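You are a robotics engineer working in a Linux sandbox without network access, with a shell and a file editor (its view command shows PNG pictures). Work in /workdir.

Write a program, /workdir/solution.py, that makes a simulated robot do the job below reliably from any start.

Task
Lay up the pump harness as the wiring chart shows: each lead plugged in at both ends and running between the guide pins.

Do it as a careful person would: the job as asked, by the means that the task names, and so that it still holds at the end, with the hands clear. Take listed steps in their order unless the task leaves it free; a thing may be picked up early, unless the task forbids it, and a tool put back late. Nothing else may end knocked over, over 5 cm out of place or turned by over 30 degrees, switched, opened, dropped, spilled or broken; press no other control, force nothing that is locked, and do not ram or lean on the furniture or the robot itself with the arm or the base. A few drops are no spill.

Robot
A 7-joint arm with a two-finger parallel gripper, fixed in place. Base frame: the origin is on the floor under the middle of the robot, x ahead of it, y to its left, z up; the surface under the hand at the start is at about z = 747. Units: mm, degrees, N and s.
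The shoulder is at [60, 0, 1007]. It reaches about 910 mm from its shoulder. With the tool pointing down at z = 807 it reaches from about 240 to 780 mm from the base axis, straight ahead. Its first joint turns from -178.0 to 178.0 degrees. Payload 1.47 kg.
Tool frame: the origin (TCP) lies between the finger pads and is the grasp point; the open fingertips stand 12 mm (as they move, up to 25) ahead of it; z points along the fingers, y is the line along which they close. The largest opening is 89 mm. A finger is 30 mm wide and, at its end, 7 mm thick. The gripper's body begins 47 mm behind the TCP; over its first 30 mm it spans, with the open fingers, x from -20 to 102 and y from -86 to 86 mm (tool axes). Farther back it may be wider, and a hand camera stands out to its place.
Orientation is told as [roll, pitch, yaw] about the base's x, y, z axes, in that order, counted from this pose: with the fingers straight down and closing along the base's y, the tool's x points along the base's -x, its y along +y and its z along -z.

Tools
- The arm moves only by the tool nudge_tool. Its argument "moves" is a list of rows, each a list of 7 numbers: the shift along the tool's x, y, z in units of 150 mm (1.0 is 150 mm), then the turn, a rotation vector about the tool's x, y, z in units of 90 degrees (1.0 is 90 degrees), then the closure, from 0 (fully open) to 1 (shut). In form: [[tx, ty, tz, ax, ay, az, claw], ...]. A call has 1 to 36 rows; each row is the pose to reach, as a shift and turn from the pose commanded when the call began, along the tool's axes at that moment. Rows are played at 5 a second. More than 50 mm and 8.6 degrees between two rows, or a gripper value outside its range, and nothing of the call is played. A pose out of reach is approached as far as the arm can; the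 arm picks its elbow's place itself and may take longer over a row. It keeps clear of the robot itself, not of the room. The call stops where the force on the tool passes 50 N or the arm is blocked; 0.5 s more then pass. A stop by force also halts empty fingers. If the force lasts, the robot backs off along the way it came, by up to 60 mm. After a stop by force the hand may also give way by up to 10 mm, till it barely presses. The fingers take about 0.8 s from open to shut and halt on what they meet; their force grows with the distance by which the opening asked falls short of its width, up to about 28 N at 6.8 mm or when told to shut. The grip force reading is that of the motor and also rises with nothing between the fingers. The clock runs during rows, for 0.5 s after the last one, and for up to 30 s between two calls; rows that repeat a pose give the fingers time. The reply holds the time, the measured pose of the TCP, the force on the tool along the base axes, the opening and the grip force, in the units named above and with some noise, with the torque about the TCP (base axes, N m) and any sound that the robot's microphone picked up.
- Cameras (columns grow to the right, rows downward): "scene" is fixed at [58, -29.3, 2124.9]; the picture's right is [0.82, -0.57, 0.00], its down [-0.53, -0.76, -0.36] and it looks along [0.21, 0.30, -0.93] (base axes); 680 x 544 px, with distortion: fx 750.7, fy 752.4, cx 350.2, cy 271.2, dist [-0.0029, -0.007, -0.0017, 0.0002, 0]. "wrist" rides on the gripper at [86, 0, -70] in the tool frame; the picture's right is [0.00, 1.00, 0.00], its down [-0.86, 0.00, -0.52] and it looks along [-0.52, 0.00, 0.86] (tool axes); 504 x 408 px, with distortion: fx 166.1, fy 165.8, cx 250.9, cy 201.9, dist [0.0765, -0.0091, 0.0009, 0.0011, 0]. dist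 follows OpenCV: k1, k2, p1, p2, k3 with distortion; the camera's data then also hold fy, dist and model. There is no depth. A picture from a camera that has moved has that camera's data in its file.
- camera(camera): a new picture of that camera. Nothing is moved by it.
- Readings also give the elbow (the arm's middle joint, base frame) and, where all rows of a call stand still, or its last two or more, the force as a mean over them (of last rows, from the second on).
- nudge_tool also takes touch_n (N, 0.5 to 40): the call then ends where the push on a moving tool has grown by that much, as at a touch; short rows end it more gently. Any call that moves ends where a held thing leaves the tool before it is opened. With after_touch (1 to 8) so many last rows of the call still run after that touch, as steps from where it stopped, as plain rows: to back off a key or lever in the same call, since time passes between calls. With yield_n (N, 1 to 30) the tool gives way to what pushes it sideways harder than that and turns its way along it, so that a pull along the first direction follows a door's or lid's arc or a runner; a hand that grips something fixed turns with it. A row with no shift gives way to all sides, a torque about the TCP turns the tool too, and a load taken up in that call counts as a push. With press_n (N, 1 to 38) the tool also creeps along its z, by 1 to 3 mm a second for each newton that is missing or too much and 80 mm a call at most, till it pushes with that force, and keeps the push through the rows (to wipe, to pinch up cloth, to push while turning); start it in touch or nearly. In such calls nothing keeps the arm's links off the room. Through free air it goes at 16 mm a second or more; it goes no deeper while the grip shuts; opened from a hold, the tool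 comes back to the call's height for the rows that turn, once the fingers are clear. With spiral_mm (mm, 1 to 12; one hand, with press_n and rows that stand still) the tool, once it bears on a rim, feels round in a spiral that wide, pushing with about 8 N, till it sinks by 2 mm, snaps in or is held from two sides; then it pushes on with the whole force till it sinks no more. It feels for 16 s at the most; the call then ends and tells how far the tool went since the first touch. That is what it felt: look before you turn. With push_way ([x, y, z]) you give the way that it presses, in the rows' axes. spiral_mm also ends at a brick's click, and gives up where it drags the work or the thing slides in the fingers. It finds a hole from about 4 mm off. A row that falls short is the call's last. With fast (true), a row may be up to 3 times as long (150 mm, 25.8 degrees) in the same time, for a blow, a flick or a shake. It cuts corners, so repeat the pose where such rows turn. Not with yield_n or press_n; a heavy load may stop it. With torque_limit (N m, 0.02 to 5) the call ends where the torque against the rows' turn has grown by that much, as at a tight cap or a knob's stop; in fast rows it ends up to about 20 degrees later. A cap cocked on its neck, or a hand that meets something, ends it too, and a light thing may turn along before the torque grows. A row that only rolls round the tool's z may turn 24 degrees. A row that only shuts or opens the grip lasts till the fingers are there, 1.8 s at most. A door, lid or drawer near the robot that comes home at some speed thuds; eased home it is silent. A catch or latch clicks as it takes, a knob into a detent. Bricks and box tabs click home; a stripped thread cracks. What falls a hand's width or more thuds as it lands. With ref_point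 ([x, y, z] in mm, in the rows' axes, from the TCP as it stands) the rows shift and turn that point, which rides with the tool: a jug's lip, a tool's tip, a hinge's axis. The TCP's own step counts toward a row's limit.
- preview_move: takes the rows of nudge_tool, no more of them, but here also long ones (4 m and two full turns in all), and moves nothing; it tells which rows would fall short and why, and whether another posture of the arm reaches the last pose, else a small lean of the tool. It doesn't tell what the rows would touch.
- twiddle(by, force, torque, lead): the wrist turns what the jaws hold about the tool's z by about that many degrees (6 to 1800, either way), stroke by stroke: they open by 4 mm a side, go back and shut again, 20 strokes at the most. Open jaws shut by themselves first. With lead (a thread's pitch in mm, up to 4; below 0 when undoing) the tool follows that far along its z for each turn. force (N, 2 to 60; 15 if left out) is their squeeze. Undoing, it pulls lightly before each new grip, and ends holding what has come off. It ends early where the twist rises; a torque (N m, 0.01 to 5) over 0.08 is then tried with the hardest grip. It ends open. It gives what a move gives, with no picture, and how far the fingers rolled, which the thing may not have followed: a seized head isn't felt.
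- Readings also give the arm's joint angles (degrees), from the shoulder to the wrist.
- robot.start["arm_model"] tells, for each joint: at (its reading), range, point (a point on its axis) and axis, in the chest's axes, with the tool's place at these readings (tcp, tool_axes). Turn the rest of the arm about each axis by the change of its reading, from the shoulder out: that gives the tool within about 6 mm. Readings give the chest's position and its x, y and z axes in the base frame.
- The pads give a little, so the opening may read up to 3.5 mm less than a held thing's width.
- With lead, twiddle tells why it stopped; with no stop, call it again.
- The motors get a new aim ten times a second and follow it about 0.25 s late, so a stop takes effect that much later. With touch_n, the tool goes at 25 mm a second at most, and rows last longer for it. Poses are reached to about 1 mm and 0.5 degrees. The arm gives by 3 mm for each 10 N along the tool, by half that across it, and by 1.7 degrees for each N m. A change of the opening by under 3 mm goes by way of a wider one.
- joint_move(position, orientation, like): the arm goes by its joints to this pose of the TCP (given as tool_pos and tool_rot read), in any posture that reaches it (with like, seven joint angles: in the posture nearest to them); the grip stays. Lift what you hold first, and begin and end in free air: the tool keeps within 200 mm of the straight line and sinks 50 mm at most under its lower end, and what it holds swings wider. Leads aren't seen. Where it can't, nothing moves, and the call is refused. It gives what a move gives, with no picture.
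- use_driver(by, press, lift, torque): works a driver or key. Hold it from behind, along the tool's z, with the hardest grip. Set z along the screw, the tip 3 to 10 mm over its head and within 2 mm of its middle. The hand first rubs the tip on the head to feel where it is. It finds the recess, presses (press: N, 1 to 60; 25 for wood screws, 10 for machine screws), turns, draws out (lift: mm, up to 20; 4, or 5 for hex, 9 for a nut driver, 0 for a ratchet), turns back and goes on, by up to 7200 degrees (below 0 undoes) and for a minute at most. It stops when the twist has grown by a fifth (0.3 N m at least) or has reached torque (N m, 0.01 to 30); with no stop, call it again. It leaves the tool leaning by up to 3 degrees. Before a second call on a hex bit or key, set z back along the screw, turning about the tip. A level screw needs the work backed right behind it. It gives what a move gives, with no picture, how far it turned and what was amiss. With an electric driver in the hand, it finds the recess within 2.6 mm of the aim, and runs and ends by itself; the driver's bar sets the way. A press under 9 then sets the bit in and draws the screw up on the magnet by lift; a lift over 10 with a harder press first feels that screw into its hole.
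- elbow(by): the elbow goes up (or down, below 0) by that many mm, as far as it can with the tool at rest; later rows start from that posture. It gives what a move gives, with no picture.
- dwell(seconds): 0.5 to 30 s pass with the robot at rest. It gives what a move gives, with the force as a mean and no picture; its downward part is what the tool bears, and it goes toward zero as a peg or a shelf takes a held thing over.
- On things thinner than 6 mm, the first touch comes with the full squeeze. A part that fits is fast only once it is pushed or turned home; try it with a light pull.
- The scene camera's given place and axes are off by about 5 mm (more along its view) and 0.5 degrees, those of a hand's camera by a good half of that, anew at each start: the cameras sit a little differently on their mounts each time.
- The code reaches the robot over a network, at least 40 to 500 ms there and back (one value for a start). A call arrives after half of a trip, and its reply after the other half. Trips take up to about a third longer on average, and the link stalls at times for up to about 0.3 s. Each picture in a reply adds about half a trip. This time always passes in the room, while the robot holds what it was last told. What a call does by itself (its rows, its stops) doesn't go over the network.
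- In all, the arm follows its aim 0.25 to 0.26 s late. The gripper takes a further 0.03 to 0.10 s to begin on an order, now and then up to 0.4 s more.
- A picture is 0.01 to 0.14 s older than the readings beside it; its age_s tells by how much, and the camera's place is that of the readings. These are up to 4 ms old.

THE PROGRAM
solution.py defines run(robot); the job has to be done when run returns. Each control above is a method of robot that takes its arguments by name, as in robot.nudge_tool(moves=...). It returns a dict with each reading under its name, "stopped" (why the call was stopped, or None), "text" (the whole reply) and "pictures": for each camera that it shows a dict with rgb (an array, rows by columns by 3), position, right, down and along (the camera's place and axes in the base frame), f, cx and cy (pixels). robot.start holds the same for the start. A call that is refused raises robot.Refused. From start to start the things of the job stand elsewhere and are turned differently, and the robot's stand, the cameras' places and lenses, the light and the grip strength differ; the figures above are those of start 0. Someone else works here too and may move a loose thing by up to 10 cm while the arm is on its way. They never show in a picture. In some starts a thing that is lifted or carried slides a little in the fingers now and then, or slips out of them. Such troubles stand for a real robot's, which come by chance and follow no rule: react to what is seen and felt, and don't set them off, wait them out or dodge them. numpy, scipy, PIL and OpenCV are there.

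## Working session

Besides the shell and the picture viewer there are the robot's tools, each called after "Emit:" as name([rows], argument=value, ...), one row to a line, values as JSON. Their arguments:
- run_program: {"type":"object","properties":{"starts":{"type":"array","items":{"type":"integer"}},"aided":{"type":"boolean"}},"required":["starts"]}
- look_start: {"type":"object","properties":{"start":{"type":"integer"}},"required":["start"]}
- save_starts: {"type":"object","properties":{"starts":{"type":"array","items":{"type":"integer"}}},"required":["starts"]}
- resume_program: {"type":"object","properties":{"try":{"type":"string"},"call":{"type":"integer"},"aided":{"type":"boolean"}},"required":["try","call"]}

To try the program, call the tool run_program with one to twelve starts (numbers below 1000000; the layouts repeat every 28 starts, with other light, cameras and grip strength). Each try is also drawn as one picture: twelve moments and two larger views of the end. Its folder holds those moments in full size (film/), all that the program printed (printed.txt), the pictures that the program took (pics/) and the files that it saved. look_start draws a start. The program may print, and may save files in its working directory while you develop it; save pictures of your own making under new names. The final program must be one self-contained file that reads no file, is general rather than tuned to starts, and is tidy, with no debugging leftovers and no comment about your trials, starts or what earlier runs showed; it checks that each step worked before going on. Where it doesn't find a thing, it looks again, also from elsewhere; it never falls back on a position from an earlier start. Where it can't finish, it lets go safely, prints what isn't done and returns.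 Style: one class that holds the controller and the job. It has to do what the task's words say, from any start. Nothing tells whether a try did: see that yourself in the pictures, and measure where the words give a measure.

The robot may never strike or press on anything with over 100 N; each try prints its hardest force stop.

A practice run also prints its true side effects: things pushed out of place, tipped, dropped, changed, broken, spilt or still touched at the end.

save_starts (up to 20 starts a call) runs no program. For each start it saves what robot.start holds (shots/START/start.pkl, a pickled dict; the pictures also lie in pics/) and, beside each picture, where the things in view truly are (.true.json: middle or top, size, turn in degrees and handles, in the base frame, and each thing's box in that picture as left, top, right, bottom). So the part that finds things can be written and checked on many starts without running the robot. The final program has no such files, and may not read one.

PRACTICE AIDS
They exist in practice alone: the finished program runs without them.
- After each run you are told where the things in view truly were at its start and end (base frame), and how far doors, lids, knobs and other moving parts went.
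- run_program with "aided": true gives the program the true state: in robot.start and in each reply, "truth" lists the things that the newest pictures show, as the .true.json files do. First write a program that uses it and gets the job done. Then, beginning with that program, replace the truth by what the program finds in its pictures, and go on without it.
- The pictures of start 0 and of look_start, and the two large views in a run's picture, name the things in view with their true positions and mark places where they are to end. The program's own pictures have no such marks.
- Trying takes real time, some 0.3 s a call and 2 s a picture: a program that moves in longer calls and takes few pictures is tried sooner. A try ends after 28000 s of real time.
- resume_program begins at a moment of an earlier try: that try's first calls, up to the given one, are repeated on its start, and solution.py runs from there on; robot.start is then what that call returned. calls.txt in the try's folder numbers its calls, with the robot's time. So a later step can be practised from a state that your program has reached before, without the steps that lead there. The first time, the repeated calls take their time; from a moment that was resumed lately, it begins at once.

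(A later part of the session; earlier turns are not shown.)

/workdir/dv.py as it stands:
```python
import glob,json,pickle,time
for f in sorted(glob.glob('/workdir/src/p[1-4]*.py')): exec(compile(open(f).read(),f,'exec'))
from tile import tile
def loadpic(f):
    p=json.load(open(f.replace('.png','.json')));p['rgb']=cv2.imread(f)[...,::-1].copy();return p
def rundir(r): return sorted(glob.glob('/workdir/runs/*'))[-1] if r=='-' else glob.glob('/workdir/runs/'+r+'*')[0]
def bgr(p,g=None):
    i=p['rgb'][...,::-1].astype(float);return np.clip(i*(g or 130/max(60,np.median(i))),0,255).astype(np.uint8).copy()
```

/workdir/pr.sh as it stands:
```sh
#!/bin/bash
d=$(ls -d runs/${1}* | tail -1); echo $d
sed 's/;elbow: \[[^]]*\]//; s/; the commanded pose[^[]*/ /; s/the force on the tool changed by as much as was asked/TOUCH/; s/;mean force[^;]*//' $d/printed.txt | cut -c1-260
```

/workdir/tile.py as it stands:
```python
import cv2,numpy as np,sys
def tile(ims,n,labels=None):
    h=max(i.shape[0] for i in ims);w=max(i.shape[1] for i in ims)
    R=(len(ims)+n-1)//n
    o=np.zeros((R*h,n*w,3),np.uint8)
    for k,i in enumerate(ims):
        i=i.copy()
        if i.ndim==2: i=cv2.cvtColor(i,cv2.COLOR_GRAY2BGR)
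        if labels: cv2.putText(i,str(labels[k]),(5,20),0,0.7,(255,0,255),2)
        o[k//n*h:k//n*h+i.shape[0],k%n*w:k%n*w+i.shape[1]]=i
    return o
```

Emit:
run_program(starts=[4,9], aided=true)

```text
start 4: the program crashed; ended at 208 s after 92 calls; force stops 0; side effects: none; picture: runs/015_start4/film.png
truly, at the start (base frame, mm): red harness lead middle [444.0, 287.0, 743.0]; red harness plug middle [311.0, 285.0, 746.0], turned -80.0 degrees; red harness plug middle [318.0, 241.0, 746.0], turned -80.0 degrees; blue harness lead middle [506.0, -259.0, 743.0]; blue harness plug middle [369.0, -265.0, 746.0], turned -67.0 degrees; blue harness plug middle [387.0, -305.0, 746.0], turned -67.0 degrees; yellow harness lead middle [585.0, -416.0, 743.0]; yellow harness plug middle [459.0, -371.0, 746.0], turned -100.0 degrees; yellow harness plug middle [452.0, -415.0, 746.0], turned -100.0 degrees; green harness lead middle [555.0, 395.0, 743.0]; green harness plug middle [424.0, 369.0, 746.0], turned -69.0 degrees; green harness plug middle [439.0, 328.0, 746.0], turned -69.0 degrees; black harness lead middle [436.0, 175.0, 743.0]; black harness plug middle [302.0, 182.0, 746.0], turned -83.0 degrees; black harness plug middle [307.0, 138.0, 746.0], turned -83.0 degrees
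truly, at the end (base frame, mm): red harness lead middle [444.0, 287.0, 743.0]; red harness plug middle [311.0, 285.0, 746.0], turned -80.0 degrees; red harness plug middle [318.0, 241.0, 746.0], turned -80.0 degrees; blue harness lead middle [520.0, -56.0, 810.0]; blue harness plug middle [513.0, 86.0, 786.0], turned 5.0 degrees; blue harness plug middle [551.0, -186.0, 786.0], turned -8.0 degrees; yellow harness lead middle [585.0, -416.0, 743.0]; yellow harness plug middle [459.0, -371.0, 746.0], turned -100.0 degrees; yellow harness plug middle [452.0, -415.0, 746.0], turned -100.0 degrees; green harness lead middle [555.0, 395.0, 743.0]; green harness plug middle [424.0, 369.0, 746.0], turned -69.0 degrees; green harness plug middle [439.0, 328.0, 746.0], turned -69.0 degrees; black harness lead middle [444.0, 71.0, 797.0]; black harness plug middle [399.0, 86.0, 785.0], turned -175.0 degrees; black harness plug middle [303.0, 119.0, 747.0], turned 80.0 degrees; wiring chart middle [811.0, 17.0, 873.0], turned -89.0 degrees
177s nudge 8 {'touch_n': 3} P: [551.0, -49.8, 779.3];F: [-0.1, -0.3, 0.4];op: 20.0;elbow: [216.0, 13.4, 1260.3];stopped in row 8: the force on the tool changed by as much as was asked; the commanded pose now lies on the row's line, as far along as the tool got [9, 22, -15, 123, 10, 36, -11]
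  . 79 178s nudge 2  P: [551.0, -49.8, 779.3];F: [-0.2, 0.2, -0.1];mean force: [0.12, -0.05, -0.1];op: 3.2;elbow: [216.0, 13.4, 1260.3] [9, 22, -15, 123, 10, 36, -11]
  . 80 185s nudge 23 {'touch_n': 4} P: [474.9, -75.8, 848.8];F: [0.0, 0.3, 0.1];op: 3.2;elbow: [115.1, -9.9, 1297.9] [15, 1, -25, 137, 1, 41, 79]
  . 81 188s nudge 13 {'touch_n': 4} P: [475.5, -75.3, 787.4];F: [0.4, -0.4, -0.9];op: 3.2;elbow: [166.2, 5.8, 1284.8] [14, 11, -23, 138, 8, 32, 74]
  . 82 190s nudge 2  P: [475.4, -75.7, 787.4];F: [-0.3, 0.6, -0.1];mean force: [0.03, 0.11, -0.06];op: 14.2;elbow: [166.2, 5.8, 1284.8] [14, 11, -23, 138, 8, 32, 74]
  . 83 192s nudge 7  P: [475.4, -76.1, 857.4];F: [-0.3, -0.3, 0.5];op: 14.2;elbow: [113.3, -7.2, 1299.6] [14, 0, -25, 136, 0, 44, 80]
  . 84 193s nudge 2  P: [475.4, -76.1, 857.4];F: [0.4, 0.3, -0.2];mean force: [0.02, 0.0, -0.02];op: 26.2;elbow: [113.3, -7.2, 1299.6] [14, 1, -25, 136, 0, 44, 80]
  . 85 196s nudge 11  P: [406.0, 68.8, 919.1];F: [-0.7, -0.4, -0.4];op: 26.2;elbow: [68.8, 10.3, 1304.2] [23, -8, 5, 136, -28, 71, 131]
  . pic 20 wrist
  . 87 198s nudge 7  P: [546.1, 67.3, 916.9];F: [-0.5, 0.5, 0.8];op: 26.2;elbow: [177.0, 45.9, 1274.5] [23, 15, -3, 109, -30, 71, 124]
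  . pic 21 wrist
  . 89 205s nudge 33  P: [544.8, -168.4, 918.0];F: [-0.1, 0.9, -0.2];op: 26.2;elbow: [124.7, -237.8, 1178.9] [93, -52, -103, 98, -21, 76, -96]
  . pic 22 wrist
  . 91 208s nudge 7  P: [405.7, -166.7, 917.7];F: [-0.3, 0.9, 0.4];op: 26.2;elbow: [-6.7, -211.7, 1211.0] [59, -47, -86, 125, -19, 74, -102]
  . pic 23 wrist
PATHS {'blue': None}
Traceback (most recent call last):
  File "solution.py", line 772, in run
    Dev(Spy(robot)).run()
    ~~~~~~~~~~~~~~~~~~~^^
  File "solution.py", line 724, in run
    self.lay_in(colour, paths)
    ~~~~~~~~~~~^^^^^^^^^^^^^^^
  File "solution.py", line 683, in lay_in
    for k in range(int(.33 * len(path)), int(.67 * len(path))):
                             ~~~^^^^^^
TypeError: object of type 'NoneType' has no len()

start 9: the program crashed; ended at 186 s after 73 calls; force stops 0; side effects: none; picture: runs/015_start9/film.png
truly, at the start (base frame, mm): red harness lead middle [565.0, 405.0, 743.0]; red harness plug middle [447.0, 457.0, 746.0], turned -95.0 degrees; red harness plug middle [427.0, 410.0, 746.0], turned -105.0 degrees; blue harness lead middle [430.0, -220.0, 743.0]; blue harness plug middle [305.0, -173.0, 746.0], turned -101.0 degrees; blue harness plug middle [297.0, -216.0, 746.0], turned -101.0 degrees; yellow harness lead middle [554.0, -395.0, 743.0]; yellow harness plug middle [431.0, -342.0, 746.0], turned -104.0 degrees; yellow harness plug middle [421.0, -384.0, 746.0], turned -104.0 degrees; green harness lead middle [526.0, 473.0, 743.0]; green harness plug middle [385.0, 494.0, 746.0], turned -98.0 degrees; green harness plug middle [407.0, 435.0, 746.0], turned -86.0 degrees; black harness lead middle [488.0, 270.0, 743.0]; black harness plug middle [360.0, 309.0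, 746.0], turned -97.0 degrees; black harness plug middle [355.0, 265.0, 746.0], turned -97.0 degrees; wiring chart middle [779.0, 28.0, 873.0], turned -95.0 degrees
truly, at the end (base frame, mm): red harness lead middle [565.0, 405.0, 743.0]; red harness plug middle [447.0, 457.0, 746.0], turned -95.0 degrees; red harness plug middle [427.0, 410.0, 746.0], turned -105.0 degrees; blue harness lead middle [430.0, -220.0, 743.0]; blue harness plug middle [305.0, -173.0, 746.0], turned -101.0 degrees; blue harness plug middle [297.0, -216.0, 746.0], turned -101.0 degrees; yellow harness lead middle [554.0, -395.0, 743.0]; yellow harness plug middle [431.0, -342.0, 746.0], turned -104.0 degrees; yellow harness plug middle [421.0, -384.0, 746.0], turned -104.0 degrees; green harness lead middle [526.0, 473.0, 743.0]; green harness plug middle [385.0, 494.0, 746.0], turned -98.0 degrees; green harness plug middle [407.0, 435.0, 746.0], turned -86.0 degrees; black harness lead middle [460.0, 49.0, 819.0]; black harness plug middle [399.0, 186.0, 785.0], turned -175.0 degrees; black harness plug middle [475.0, -85.0, 785.0], turned 40.0 degrees; wiring chart middle [779.0, 28.0, 873.0], turned -95.0 degrees
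[537.8, 76.5, 820.3];F: [-0.5, 0.0, -0.3];mean force: [0.24, -0.27, -0.29];op: 20.1;elbow: [179.9, 55.0, 1271.6] [36, 17, -27, 124, 10, 42, 88]
  . 59 150s nudge 9 {'touch_n': 3} P: [538.0, 77.0, 779.5];F: [0.7, -0.3, 1.4];op: 20.1;elbow: [198.7, 69.7, 1259.8] [34, 22, -24, 125, 14, 36, 86]
  . 60 151s nudge 2  P: [538.3, 77.1, 779.7];F: [0.0, 0.1, 0.1];mean force: [0.05, 0.25, 0.22];op: 2.7;elbow: [198.7, 69.7, 1259.8] [34, 22, -24, 125, 14, 36, 86]
  . 61 158s nudge 17 {'touch_n': 4} P: [474.0, 23.6, 849.1];F: [-0.6, 0.1, -0.6];op: 2.7;elbow: [110.5, 2.4, 1295.3] [34, 0, -31, 138, 0, 42, 93]
  . 62 162s nudge 13 {'touch_n': 4} P: [474.9, 23.2, 787.9];F: [-0.3, 0.4, -0.2];op: 2.7;elbow: [154.0, 31.2, 1289.3] [32, 10, -29, 140, 9, 31, 86]
  . 63 164s nudge 2  P: [474.9, 23.3, 788.1];F: [-0.3, 0.9, 0.4];mean force: [-0.15, 0.29, -0.04];op: 14.4;elbow: [154.0, 31.2, 1289.3] [33, 10, -29, 140, 9, 31, 86]
  . 64 166s nudge 7  P: [475.3, 23.1, 858.4];F: [-0.3, 0.6, -0.2];op: 14.4;elbow: [105.1, -1.7, 1301.1] [33, -1, -30, 138, -1, 43, 94]
  . 65 167s nudge 2  P: [475.4, 23.0, 858.2];F: [0.2, 1.0, 0.1];mean force: [0.05, -0.25, -0.08];op: 26.0;elbow: [105.1, -1.7, 1301.1] [33, -1, -30, 138, -1, 43, 94]
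  . 66 170s nudge 11  P: [404.2, 167.7, 919.8];F: [-0.5, 0.1, -0.3];op: 26.0;elbow: [105.5, 38.5, 1298.2] [43, 1, -3, 125, -24, 76, 140]
  . pic 16 wrist
  . 68 174s nudge 7  P: [545.0, 167.6, 919.8];F: [0.9, -0.1, -0.3];op: 26.0;elbow: [186.0, 93.7, 1257.3] [40, 22, -11, 98, -23, 77, 128]
  . pic 17 wrist
  . 70 182s nudge 34  P: [544.8, -68.5, 919.3];F: [0.1, 0.4, 0.2];op: 26.0;elbow: [123.6, -242.8, 1170.9] [92, -55, -94, 110, -26, 69, -84]
  . pic 18 wrist
  . 72 185s nudge 7  P: [404.2, -68.6, 920.0];F: [-0.1, 0.2, -0.8];op: 26.0;elbow: [-21.3, -231.9, 1176.5] [59, -58, -76, 137, -26, 69, -84]
  . pic 19 wrist
PATHS {'black': None}
Traceback (most recent call last):
  File "solution.py", line 772, in run
    Dev(Spy(robot)).run()
    ~~~~~~~~~~~~~~~~~~~^^
  File "solution.py", line 724, in run
    self.lay_in(colour, paths)
    ~~~~~~~~~~~^^^^^^^^^^^^^^^
  File "solution.py", line 683, in lay_in
    for k in range(int(.33 * len(path)), int(.67 * len(path))):
                             ~~~^^^^^^
TypeError: object of type 'NoneType' has no len()
```

```bash
cd /workdir; for r in 015 016; do ./pr.sh $r | grep -vE "^  \. " ; done
```

```text
runs/015_start9
namespace(origin=array([474.81266592,  49.74004147, 773.57938096]), yaw=0.02566954584926334) [-0.02  0.07  0.04  0.87  3.25  0.65]
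[(array([360., 308., 746.]), 0.9), (array([356., 264., 746.]), 0.88)]
PLUG black fit 0.90 at [360.2 308.2 746.1] h -8 p 0 ERR along 0.3 side -0.8 z 0.1 head -1 tilt 90
PLUG black fit 0.96 at [359.1 308.2 746.1] h -7 p 0 ERR along -0.8 side -0.9 z 0.1 head -0 tilt 90
PLUG black fit 0.97 at [359.7 308.2 746.5] h -6 p 7 ERR along -0.2 side -0.8 z 0.5 head 1 tilt 90
[(array([344., 260., 746.]), 0.93)]
PLUG black fit 0.93 at [343.8 260.1 746.1] h -62 p 0 ERR along 2.9 side -0.7 z -3.9 head -19 tilt 69
PLUG black fit 0.59 at [343.2 263.4 746.1] h -62 p 0 ERR along -0.3 side 0.4 z -3.9 head -19 tilt 69
PLUG black fit 0.90 at [342.6 263.9 749.6] h -64 p 26 ERR along -1.0 side 0.0 z -0.4 head -21 tilt 69
PATHS {'black': (460, [[56.0, -3.0]], False)}
grasp [  1.8 118.  -86.2   0.9] [ 63.  26. -13.] 230
PATHS {'black': None}
Traceback (most recent call last):
  File "solution.py", line 772, in run
    Dev(Spy(robot)).run()
    ~~~~~~~~~~~~~~~~~~~^^
  File "solution.py", line 724, in run
    self.lay_in(colour, paths)
    ~~~~~~~~~~~^^^^^^^^^^^^^^^
  File "solution.py", line 683, in lay_in
    for k in range(int(.33 * len(path)), int(.67 * len(path))):
                             ~~~^^^^^^
TypeError: object of type 'NoneType' has no len()
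ls: cannot access 'runs/016*': No such file or directory
sed: can't read /printed.txt: No such file or directory
```

```bash
cd /workdir; ./pr.sh 015_start4 | grep -vE "^  \. " | head -24; python3 - <<'E'
from dv import *
ims=[]
for r,ks in (('015_start4',[9,10,11,16,17,18,19,20,21,22,23]),('015_start9',[9,11,12,13,14,16,17,18,19])):
    fs=sorted(glob.glob(rundir(r)+'/pics/*wrist.png'))
    ims+=[bgr(loadpic(fs[k])) for k in ks]
cv2.imwrite('v/a.png',tile(ims,5))
E
```

```text
runs/015_start4
namespace(origin=array([475.32528646, -49.76786644, 773.27027205]), yaw=0.0033904041059012544) [-0.11  0.19 -0.26  0.31 -0.89 -1.06]
[(array([308., 138., 746.]), 0.98), (array([303., 182., 746.]), 0.96)]
PLUG black fit 0.96 at [302.6 181.7 745.8] h 9 p 0 ERR along 0.5 side -0.4 z -0.2 head 2 tilt 90
PLUG black fit 0.96 at [301.6 181.6 745.8] h 7 p 0 ERR along -0.4 side -0.4 z -0.2 head -0 tilt 90
PLUG black fit 0.99 at [301.9 182.2 747.1] h 9 p 13 ERR along -0.1 side 0.2 z 1.1 head 2 tilt 90
[]
FAIL max() iterable argument is empty
[(array([ 387., -305.,  746.]), 0.95), (array([ 371., -264.,  746.]), 0.93)]
PLUG blue fit 0.95 at [ 387.1 -304.7  745.8] h 23 p 0 ERR along 0.2 side 0.2 z -0.2 head -0 tilt 90
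PLUG blue fit 0.96 at [ 386.  -305.5  745.8] h 21 p 0 ERR along -1.1 side -0.1 z -0.2 head -2 tilt 90
PLUG blue fit 0.98 at [ 386.4 -305.4  746.3] h 21 p 8 ERR along -0.7 side -0.2 z 0.3 head -2 tilt 90
[(array([ 364., -246.,  746.]), 0.96)]
PLUG blue fit 0.96 at [ 364.4 -245.5  745.8] h 14 p 0 ERR along 1.8 side 1.1 z -1.2 head 0 tilt 86
PLUG blue fit 0.91 at [ 361.9 -247.   745.8] h 13 p 0 ERR along -1.0 side 0.2 z -1.2 head -1 tilt 86
PLUG blue fit 0.96 at [ 363.  -247.1  747.4] h 11 p 11 ERR along 0.0 side -0.1 z 0.4 head -3 tilt 86
PATHS {'blue': (452, [[61.0, -11.0], [64.0, -13.0], [77.0, -16.0]], False)}
grasp [  4.7 116.   -2.5   0.4] [ 75.   0. -16.] 226
PATHS {'blue': None}
Traceback (most recent call last):
```

View /workdir/v/a.png

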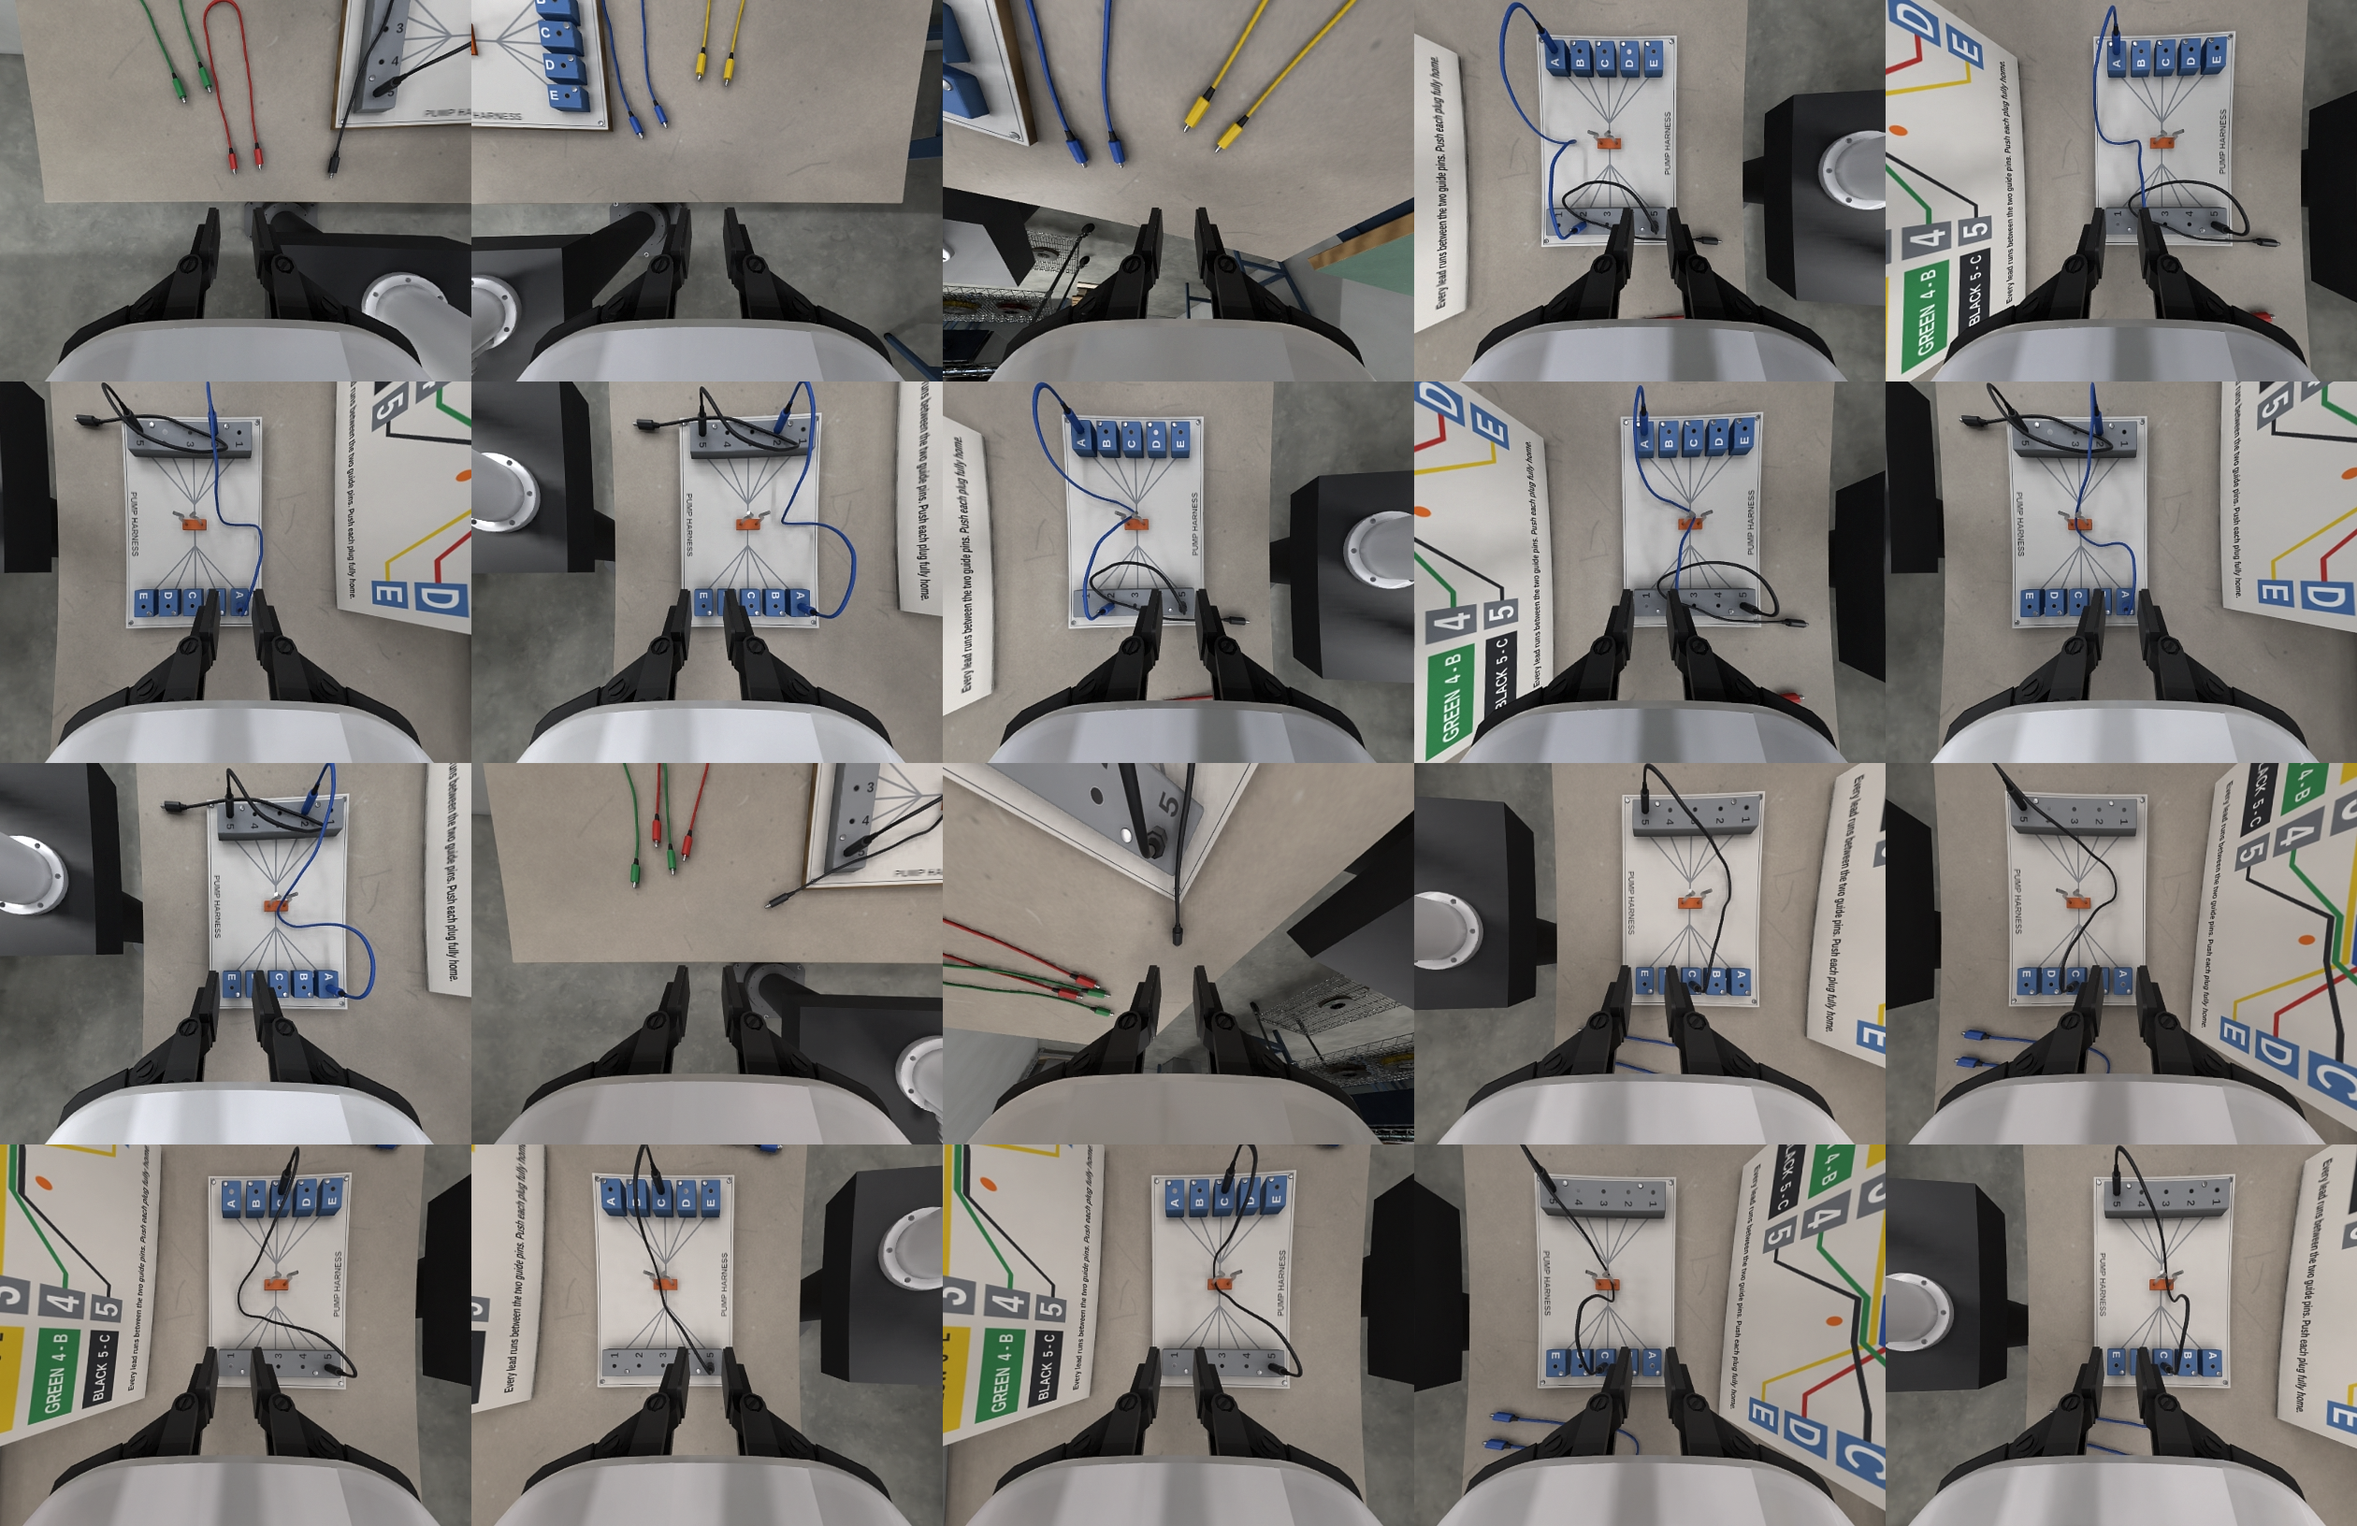

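```bash
cd /workdir && ls && wc -l src/* && cat bd.sh pr.sh dv.py && cat src/p1_base.py
```

```text
__pycache__
bd.sh
cs.py
dv.py
e1.py
e2.py
e3.py
e4.py
e5.py
e6.py
e7.py
kin.py
lib0.py
lib1.py
m1.py
mk.sh
pics
pr.sh
runs
shots
solution.py
src
start0
t1.py
t2.py
t3.py
t4.py
t5.py
t6.py
tile.py
v
vw.py
zoom.py
   40 src/dev.py
  155 src/p1_base.py
   93 src/p2_board.py
   71 src/p3_plug.py
   87 src/p4_cable.py
  326 src/p5_job.py
  772 total
#!/bin/bash
cd /workdir; cat src/p[1-9]*.py > solution.py; [ "$1" = final ] || cat src/dev.py >> solution.py; python3 -m py_compile solution.py
#!/bin/bash
d=$(ls -d runs/${1}* | tail -1); echo $d
sed 's/;elbow: \[[^]]*\]//; s/; the commanded pose[^[]*/ /; s/the force on the tool changed by as much as was asked/TOUCH/; s/;mean force[^;]*//' $d/printed.txt | cut -c1-260
import glob,json,pickle,time
for f in sorted(glob.glob('/workdir/src/p[1-4]*.py')): exec(compile(open(f).read(),f,'exec'))
from tile import tile
def loadpic(f):
    p=json.load(open(f.replace('.png','.json')));p['rgb']=cv2.imread(f)[...,::-1].copy();return p
def rundir(r): return sorted(glob.glob('/workdir/runs/*'))[-1] if r=='-' else glob.glob('/workdir/runs/'+r+'*')[0]
def bgr(p,g=None):
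    i=p['rgb'][...,::-1].astype(float);return np.clip(i*(g or 130/max(60,np.median(i))),0,255).astype(np.uint8).copy()
"""Lay up the pump harness: plug in five leads and lay each between the guide pins.

Lengths are in mm, angles in degrees.  Board coordinates have their origin at the
guide, level with the tops of the sockets: u runs toward sockets 1 and A, v toward
the numbered strip, w upward.
"""
from types import SimpleNamespace

import cv2
import numpy as np
from scipy import ndimage, optimize, sparse
from scipy.sparse.csgraph import dijkstra
from scipy.spatial import cKDTree
from scipy.spatial.transform import Rotation

# The wiring chart: colour of the lead, and its two sockets.
WIRING = {"red": "1D", "blue": "2A", "yellow": "3E", "green": "4B", "black": "5C"}

SOCKETS = {name: np.array([76.0 - 38 * i, v, 0.0])
           for names, v in (("12345", 135), ("ABCDE", -135)) for i, name in enumerate(names)}
SOCKET_Z = 773.0           # first guess at the height of the sockets; it is measured later
TABLE_W, BOARD_W, PLATE_W, NECK_W, PIN_TOP_W = -33.5, -21.5, -17.5, 23.5, 35.5
SEATED_W, BOOT_TOP_W = 12.0, 35.0          # the middle and the top of a plug that is fully home
HUES = {"red": -1, "orange": -42, "yellow": -84, "green": -150, "blue": 125}

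UP = np.array([0.0, 0.0, 1.0])
CAMERA = np.array([86.0, 0.0, -70.0])      # the hand camera, in the tool frame
TOOL_DOWN = np.diag([-1.0, 1.0, -1.0])     # the tool's axes at roll, pitch and yaw of zero
FINGERTIP = 25.0                           # how far the nearly shut fingertips lead the TCP


# ---------------------------------------------------------------- geometry

def unit(vector):
    return np.asarray(vector, float) / np.linalg.norm(vector)


def wrap(angle):
    return (angle + 180) % 360 - 180


def ramp(value, low, high):
    """0 at `low`, 1 at `high`, linear in between."""
    return np.clip((value - low) / (high - low), 0, 1)


def along(heading, pitch=0.0):
    """Unit vector with this heading, rising by `pitch`."""
    h, p = np.radians(heading), np.radians(pitch)
    return np.stack(np.broadcast_arrays(np.cos(h) * np.cos(p), np.sin(h) * np.cos(p), np.sin(p)), -1)


def heading_of(vector):
    return float(np.degrees(np.arctan2(vector[1], vector[0])))


def pitch_of(vector):
    return float(np.degrees(np.arctan2(vector[2], np.hypot(vector[0], vector[1]))))


def turn(axis, angle):
    return Rotation.from_euler(axis, angle, degrees=True).as_matrix()


def hand_axes(heading, tilt):
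    """Tool axes with the camera's side toward `heading` and the fingers swung that way by `tilt`."""
    return turn("z", heading) @ turn("y", -tilt) @ np.diag([1.0, -1.0, -1.0])


def to_base(board, points):
    return np.asarray(points, float) @ turn("z", board.yaw).T + board.origin


def to_board(board, points):
    return (np.asarray(points, float) - board.origin) @ turn("z", board.yaw)


def grid(*axes):
    return np.stack(np.meshgrid(*axes, indexing="ij"), -1)


# ---------------------------------------------------------------- pictures

def make_view(picture, opening=None):
    """A picture with its camera and colour maps; `opening` masks the fingers in a hand picture."""
    left, _, right = np.linalg.svd(np.array([picture["right"], picture["down"], picture["along"]], float))
    view = SimpleNamespace(origin=np.array(picture["position"], float), axes=left @ right,
                           focal=np.array([picture["f"], picture.get("fy", picture["f"])], float),
                           centre=np.array([picture["cx"], picture["cy"]], float),
                           dist=np.array(picture.get("dist", np.zeros(5)), float))
    rgb = np.asarray(picture["rgb"], np.float32)
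    view.clear = np.ones(rgb.shape[:2], np.float32)
    if opening is not None:
        edge = np.array([(.11, .05), (.17, .18), (.21, .38), (.29, .48), (.55, .66), (.82, .74), (9, .78), (9, 9)])
        edge[:, 0] += opening * np.array([.0047, .0048, .0054, .0066, .008, .009, 0, 0])
        outline = np.vstack([edge, edge[::-1] * [-1, 1]]) * view.focal + view.centre
        cv2.fillPoly(view.clear, [np.round(outline).astype(np.int32)], 0)

    logs = np.log(rgb + 8)
    maps = np.dstack([logs[..., 0] - logs[..., 1], logs[..., 2] - logs[..., 1], logs.mean(-1)])
    usable = maps[view.clear > 0]
    maps -= np.median(usable[usable[:, 2] >= np.median(usable[:, 2])], axis=0)
    view.light = maps[..., 2].copy()
    view.strength = np.hypot(maps[..., 0], maps[..., 1])
    hue = np.degrees(np.arctan2(maps[..., 1], maps[..., 0]))
    view.colour = {name: ramp(view.strength, .18, .5) * ramp(abs(wrap(hue - centre)), width + 14, width) * view.clear
                   for (name, centre), width in zip(HUES.items(), (16, 12, 16, 24, 24))}
    around = cv2.morphologyEx(cv2.GaussianBlur(view.light, (0, 0), 1), cv2.MORPH_CLOSE, np.ones((31, 31), np.uint8))
    darkness = -np.maximum(view.light, view.light - around)
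    neutral = ramp(view.strength, .42, .26) * view.clear
    view.dark = ramp(darkness, .45, 1.0) * view.clear
    view.colour["black"] = view.dark * neutral

    # A black plug's glossy faces are no darker than its shadow, but the shadow keeps the table's warm tint.
    coolness = np.clip(128 + 200 * cv2.GaussianBlur(maps[..., 1] - maps[..., 0], (0, 0), .7), 0, 255).astype(np.uint8)
    coolness = np.clip((coolness - cv2.medianBlur(coolness, 51).astype(np.float32)) / 200, -.05, .18)
    view.plastic = {**view.colour, "black": ramp(darkness + 6 * coolness, .9, 1.5) * ramp(darkness, .2, .4) * neutral}
    return view


def corrected(view, fix):
    """The view with its camera turned (fix[:3]) and shifted (fix[3:]) in its own axes."""
    axes = Rotation.from_rotvec(fix[:3], degrees=True).as_matrix() @ view.axes
    return SimpleNamespace(**{**vars(view), "axes": axes, "origin": view.origin + fix[3:] @ view.axes})


def project(view, points):
    """Pixels of base-frame points; far outside the picture for points that it cannot show."""
    local = (np.asarray(points, float) - view.origin) @ view.axes.T
    depth = np.maximum(local[..., 2], 1e-3)
    x, y = local[..., 0] / depth, local[..., 1] / depth
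    r = x * x + y * y
    k1, k2, p1, p2, k3 = view.dist
    gain = 1 + r * (k1 + r * (k2 + r * k3))
    flat = np.stack([x * gain + 2 * p1 * x * y + p2 * (r + 2 * x * x),
                     y * gain + 2 * p2 * x * y + p1 * (r + 2 * y * y)], -1)
    return np.where((r < 4.5)[..., None], flat * view.focal + view.centre, -1000.0)


def on_plane(view, pixels, z):
    """The points at height z that these pixels show."""
    matrix = np.array([[view.focal[0], 0, view.centre[0]], [0, view.focal[1], view.centre[1]], [0, 0, 1]])
    flat = cv2.undistortPoints(np.asarray(pixels, float).reshape(-1, 1, 2), matrix, view.dist).reshape(-1, 2)
    rays = np.c_[flat, np.ones(len(flat))] @ view.axes
    return view.origin + rays * ((z - view.origin[2]) / np.minimum(rays[:, 2], -1e-3))[:, None]


def sample(image, pixels, outside=0.0):
    """Interpolated values of a one-channel map at pixels of any shape."""
    flat = pixels.reshape(-1, 2).astype(np.float32)
    padded = np.vstack([flat, np.zeros((-len(flat) % 1024, 2), np.float32)]).reshape(-1, 1024, 2)
    values = cv2.remap(np.asarray(image, np.float32), padded, None, cv2.INTER_LINEAR, borderValue=outside)
    return values.ravel()[:len(flat)].reshape(pixels.shape[:-1])
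```

```bash
cd /workdir && cat src/p2_board.py src/p3_plug.py
```

```text
# ---------------------------------------------------------------- the board

def spot_board(view):
    """The board's rough pose, from its orange guide plate, blue blocks and grey strip: (score, board)."""
    orange = cv2.GaussianBlur(view.colour["orange"], (0, 0), 1.5)
    count, labels = cv2.connectedComponents((orange > .15).astype(np.uint8))
    if count < 2:
        return 0.0, None
    index = np.arange(1, count)
    largest = index[np.argsort(-ndimage.sum(orange, labels, index))[:25]]
    centres = np.array(ndimage.center_of_mass(orange, labels, largest))[:, ::-1]
    rows = np.array([76.0, 38, 0, -38, -76])
    blocks = grid(np.r_[rows - 9, rows + 9], [-146.0, -128], [0.0]).reshape(-1, 3)
    strip = grid(np.r_[rows - 10, rows + 10], [131.0, 145], [0.0]).reshape(-1, 3)
    white = grid([-85.0, -50, 50, 85], [-45.0, -20, 20, 45], [BOARD_W]).reshape(-1, 3)
    beyond = np.array([[106.0, -132, 0], [-106, -132, 0], [106, 132, 0], [-106, 132, 0]])
    yaws = np.arange(-180, 180, 1.5)
    turns = turn("z", yaws[:, None])
    best = (0.0, None)
    for centre in on_plane(view, centres, SOCKET_Z + PLATE_W):
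        if not 200 < np.hypot(*centre[:2]) < 900:
            continue
        origin = np.r_[centre[:2], SOCKET_Z]
        at_blocks, at_strip, at_white, at_beyond = (project(view, origin + np.einsum("nij,kj->nki", turns, points))
                                                    for points in (blocks, strip, white, beyond))
        level = np.median(sample(view.light, at_white, -2), axis=1)[:, None]
        grey = ramp(level - sample(view.light, at_strip, 2), .15, .35) * (sample(view.strength, at_strip) < .35)
        score = (sample(view.colour["blue"], at_blocks).mean(1) * (.2 + .8 * grey.mean(1))
                 * (1 - .3 * sample(view.colour["blue"], at_beyond).mean(1)) * ramp(level[:, 0], -.7, -.3))
        score = ndimage.uniform_filter1d(score, 3, mode="wrap")
        if score.max() > best[0]:
            best = (float(score.max()), SimpleNamespace(origin=origin, yaw=float(yaws[score.argmax()])))
    return best


def spot_holes(view, board):
    """Pixels of the socket holes that the view shows clearly, by socket name."""
    step, radius = .5, 30
    offsets = np.arange(-radius, radius + 1) * step
    patch = grid(offsets, offsets, [0.0])[:, :, 0]
    distance = np.linalg.norm(patch[radius - 12:radius + 13, radius - 12:radius + 13], axis=-1)
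    disc, ring = distance < 2.8, (distance > 4.3) & (distance < 6)
    kernel = (ring / ring.sum() - disc / disc.sum()).astype(np.float32)
    response = {}
    for name, socket in SOCKETS.items():
        pixels = project(view, to_base(board, socket + patch))
        if sample(view.clear, pixels).min() > .5:
            response[name] = cv2.filter2D(np.exp(sample(view.light, pixels)), -1, kernel)
            response[name] /= np.median(np.exp(sample(view.light, pixels)))
    if len(response) < 4:
        return {}

    def cell(name, du, dv, spin):
        shift = (turn("z", spin) @ SOCKETS[name] - SOCKETS[name])[:2]
        return [np.clip(np.round((d + s) / step).astype(int) + radius, 5, 2 * radius - 5) for d, s in zip((du, dv), shift)]

    du, dv = np.meshgrid(np.arange(-9, 9.1, .5), np.arange(-9, 9.1, .5), indexing="ij")
    spins = np.arange(-3, 3.1, .25)
    total = np.array([sum(np.clip(r[tuple(cell(name, du, dv, spin))], 0, .5) for name, r in response.items())
                      for spin in spins])
    k, i, j = np.unravel_index(total.argmax(), total.shape)
    holes = {}
    for name, r in response.items():
        a, b = cell(name, du[i, j], dv[i, j], spins[k])
        window = r[a - 5:a + 6, b - 5:b + 6]
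        if window[2:-2, 2:-2].max() >= max(window.max(), .25):
            centre = np.array(ndimage.center_of_mass(np.maximum(window - .7 * window.max(), 0)))
            offset = (centre + [a - 5 - radius, b - 5 - radius]) * step
            holes[name] = project(view, to_base(board, SOCKETS[name] + np.r_[offset, 0]))
    return holes


def fit_board(views, board):
    """Fit the board's pose and the hand camera's mounting to the holes: (board, fix, holes used)."""
    seen = [(view, spot_holes(view, board)) for view in views]
    seen = [(view, np.array([SOCKETS[name] for name in holes]), np.array(list(holes.values())))
            for view, holes in seen if holes]
    if not seen:
        return board, np.zeros(6), 0

    def misses(x):
        pose = SimpleNamespace(origin=x[:3], yaw=x[3])
        return np.vstack([project(corrected(view, x[4:]), to_base(pose, holes)) - pixels for view, holes, pixels in seen])

    def residuals(x):
        return np.r_[misses(x).ravel() / .4, x[4:7] / .5, x[7:] / 4]

    x = np.r_[board.origin, board.yaw, np.zeros(6)]
    for loss in ("soft_l1", "cauchy"):
        x = optimize.least_squares(residuals, x, loss=loss, f_scale=1.5, x_scale="jac").x
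    return SimpleNamespace(origin=x[:3], yaw=float(x[3])), x[4:], int((np.linalg.norm(misses(x), axis=1) < 1).sum())


# ---------------------------------------------------------------- plugs

def plug_fit(views, colour, centres, axes):
    """How well plugs with these middles and axes (pin to cable) explain the views: 0 to 1 for each."""
    total, weight = 0, 0
    for view in views:
        sight = centres - view.origin
        sight /= np.linalg.norm(sight, axis=1, keepdims=True)
        cos = abs((sight * axes).sum(1))
        side = np.cross(axes, sight)
        sin = np.linalg.norm(side, axis=1)
        side /= sin[:, None] + 1e-9
        forward = np.cross(sight, side)

        def look(image, stations, widths, rim=0.0, extra=0.0):
            """Mean of a map over points given along the plug's axis and across its outline."""
            s, t = grid(np.asarray(stations, float), np.asarray(widths, float)).reshape(-1, 2).T
            p = sin[:, None] * s + cos[:, None] * rim * np.sqrt(np.maximum(36 - t * t, 0)) + extra
            points = centres[:, None] + p[..., None] * forward[:, None] + t[:, None] * side[:, None]
            return sample(image, project(view, points)).mean(1)

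        own = view.plastic[colour]
        body = look(own, [-10, -5, 0, 5, 10], [-4.5, -2, 2, 4.5])
        flanks = look(own, [-10, -5, 0, 5, 10], [-8.5, 8.5])
        pin_end = look(own, [-13], [-4, 4], -1, 1.5) - look(own, [-13], [-4.5, 0, 4.5], -1, -2)
        boot_end = look(own, [13], [-4.7, 4.7], 1, -1.5) - look(own, [13], [-5.5, 5.5], 1, 3)
        boot = look(view.dark, [17, 19, 21], [-1, 1]) * (1 if colour == "black" else 1 - look(own, [17, 19], [0]))
        cable = look(own, [26, 29], [0]) - look(own, [-21, -26, -29], [0])
        ground = ramp(np.maximum(look(view.light, [-20, 0, 20], [-18]), look(view.light, [-20, 0, 20], [18])), -.8, -.45)
        shown = look(view.clear, [-20, 0, 25], [-8, 8]) > .99
        total += shown * ground * body * (.3 * (1 - flanks) + .2 * pin_end + .1 * boot_end + .25 * boot + .15 * cable)
        weight += shown
    return total / np.maximum(weight, .75 * len(views))


def refine_plug(views, colour, start, spread):
    """The best plug near `start` = (x, y, z, heading, pitch), searched within about `spread`."""
    best, spread = np.array(start, float), np.array(spread, float)
    steps = np.random.default_rng(0).normal(size=(9, 300, 5))
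    for batch in steps:
        trials = best + batch * spread
        fit = plug_fit(views, colour, trials[:, :3], along(trials[:, 3], trials[:, 4]))
        elite = trials[np.argsort(-fit)[:25]]
        best, spread = elite.mean(0), .8 * elite.std(0) + .25 * spread
    fit = plug_fit(views, colour, best[None, :3], along(best[3], best[4])[None])[0]
    return SimpleNamespace(centre=best[:3], heading=wrap(best[3]), pitch=best[4], fit=float(fit))


def spot_plugs(view, colour, z, near, reach):
    """Plugs of this colour lying at about height z within `reach` of a point, the likeliest first."""
    span = np.arange(-reach, reach + 1, 2.0)
    plane = grid(near[0] + span, near[1] + span, [z])[:, :, 0]
    flat = sample(view.plastic[colour], project(view, plane))
    thick = cv2.GaussianBlur(flat, (0, 0), 1.8) - cv2.GaussianBlur(flat, (0, 0), 8)
    peaks = (thick == ndimage.maximum_filter(thick, 3)) & (thick > .25)
    spots = plane[peaks][np.argsort(-thick[peaks])[:80]]
    if not len(spots):
        return []
    poses = grid(np.arange(len(spots)), np.arange(0, 360, 12), [-6, -3, 0, 3, 6]).reshape(-1, 3)
    axes = along(poses[:, 1])
    centres = spots[poses[:, 0]] + axes * poses[:, 2:]
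    fit = plug_fit([view], colour, centres, axes)
    plugs = []
    while len(plugs) < 5 and fit.max() > .25:
        k = fit.argmax()
        plugs.append(refine_plug([view], colour, [*centres[k], poses[k, 1], 0], [2, 2, 0, 7, 0]))
        offset = centres - centres[k]
        fit[np.hypot(offset @ axes[k] / 2.5, offset @ np.cross(axes[k], UP)) < 8] = 0
    return sorted(plugs, key=lambda plug: -plug.fit)
```

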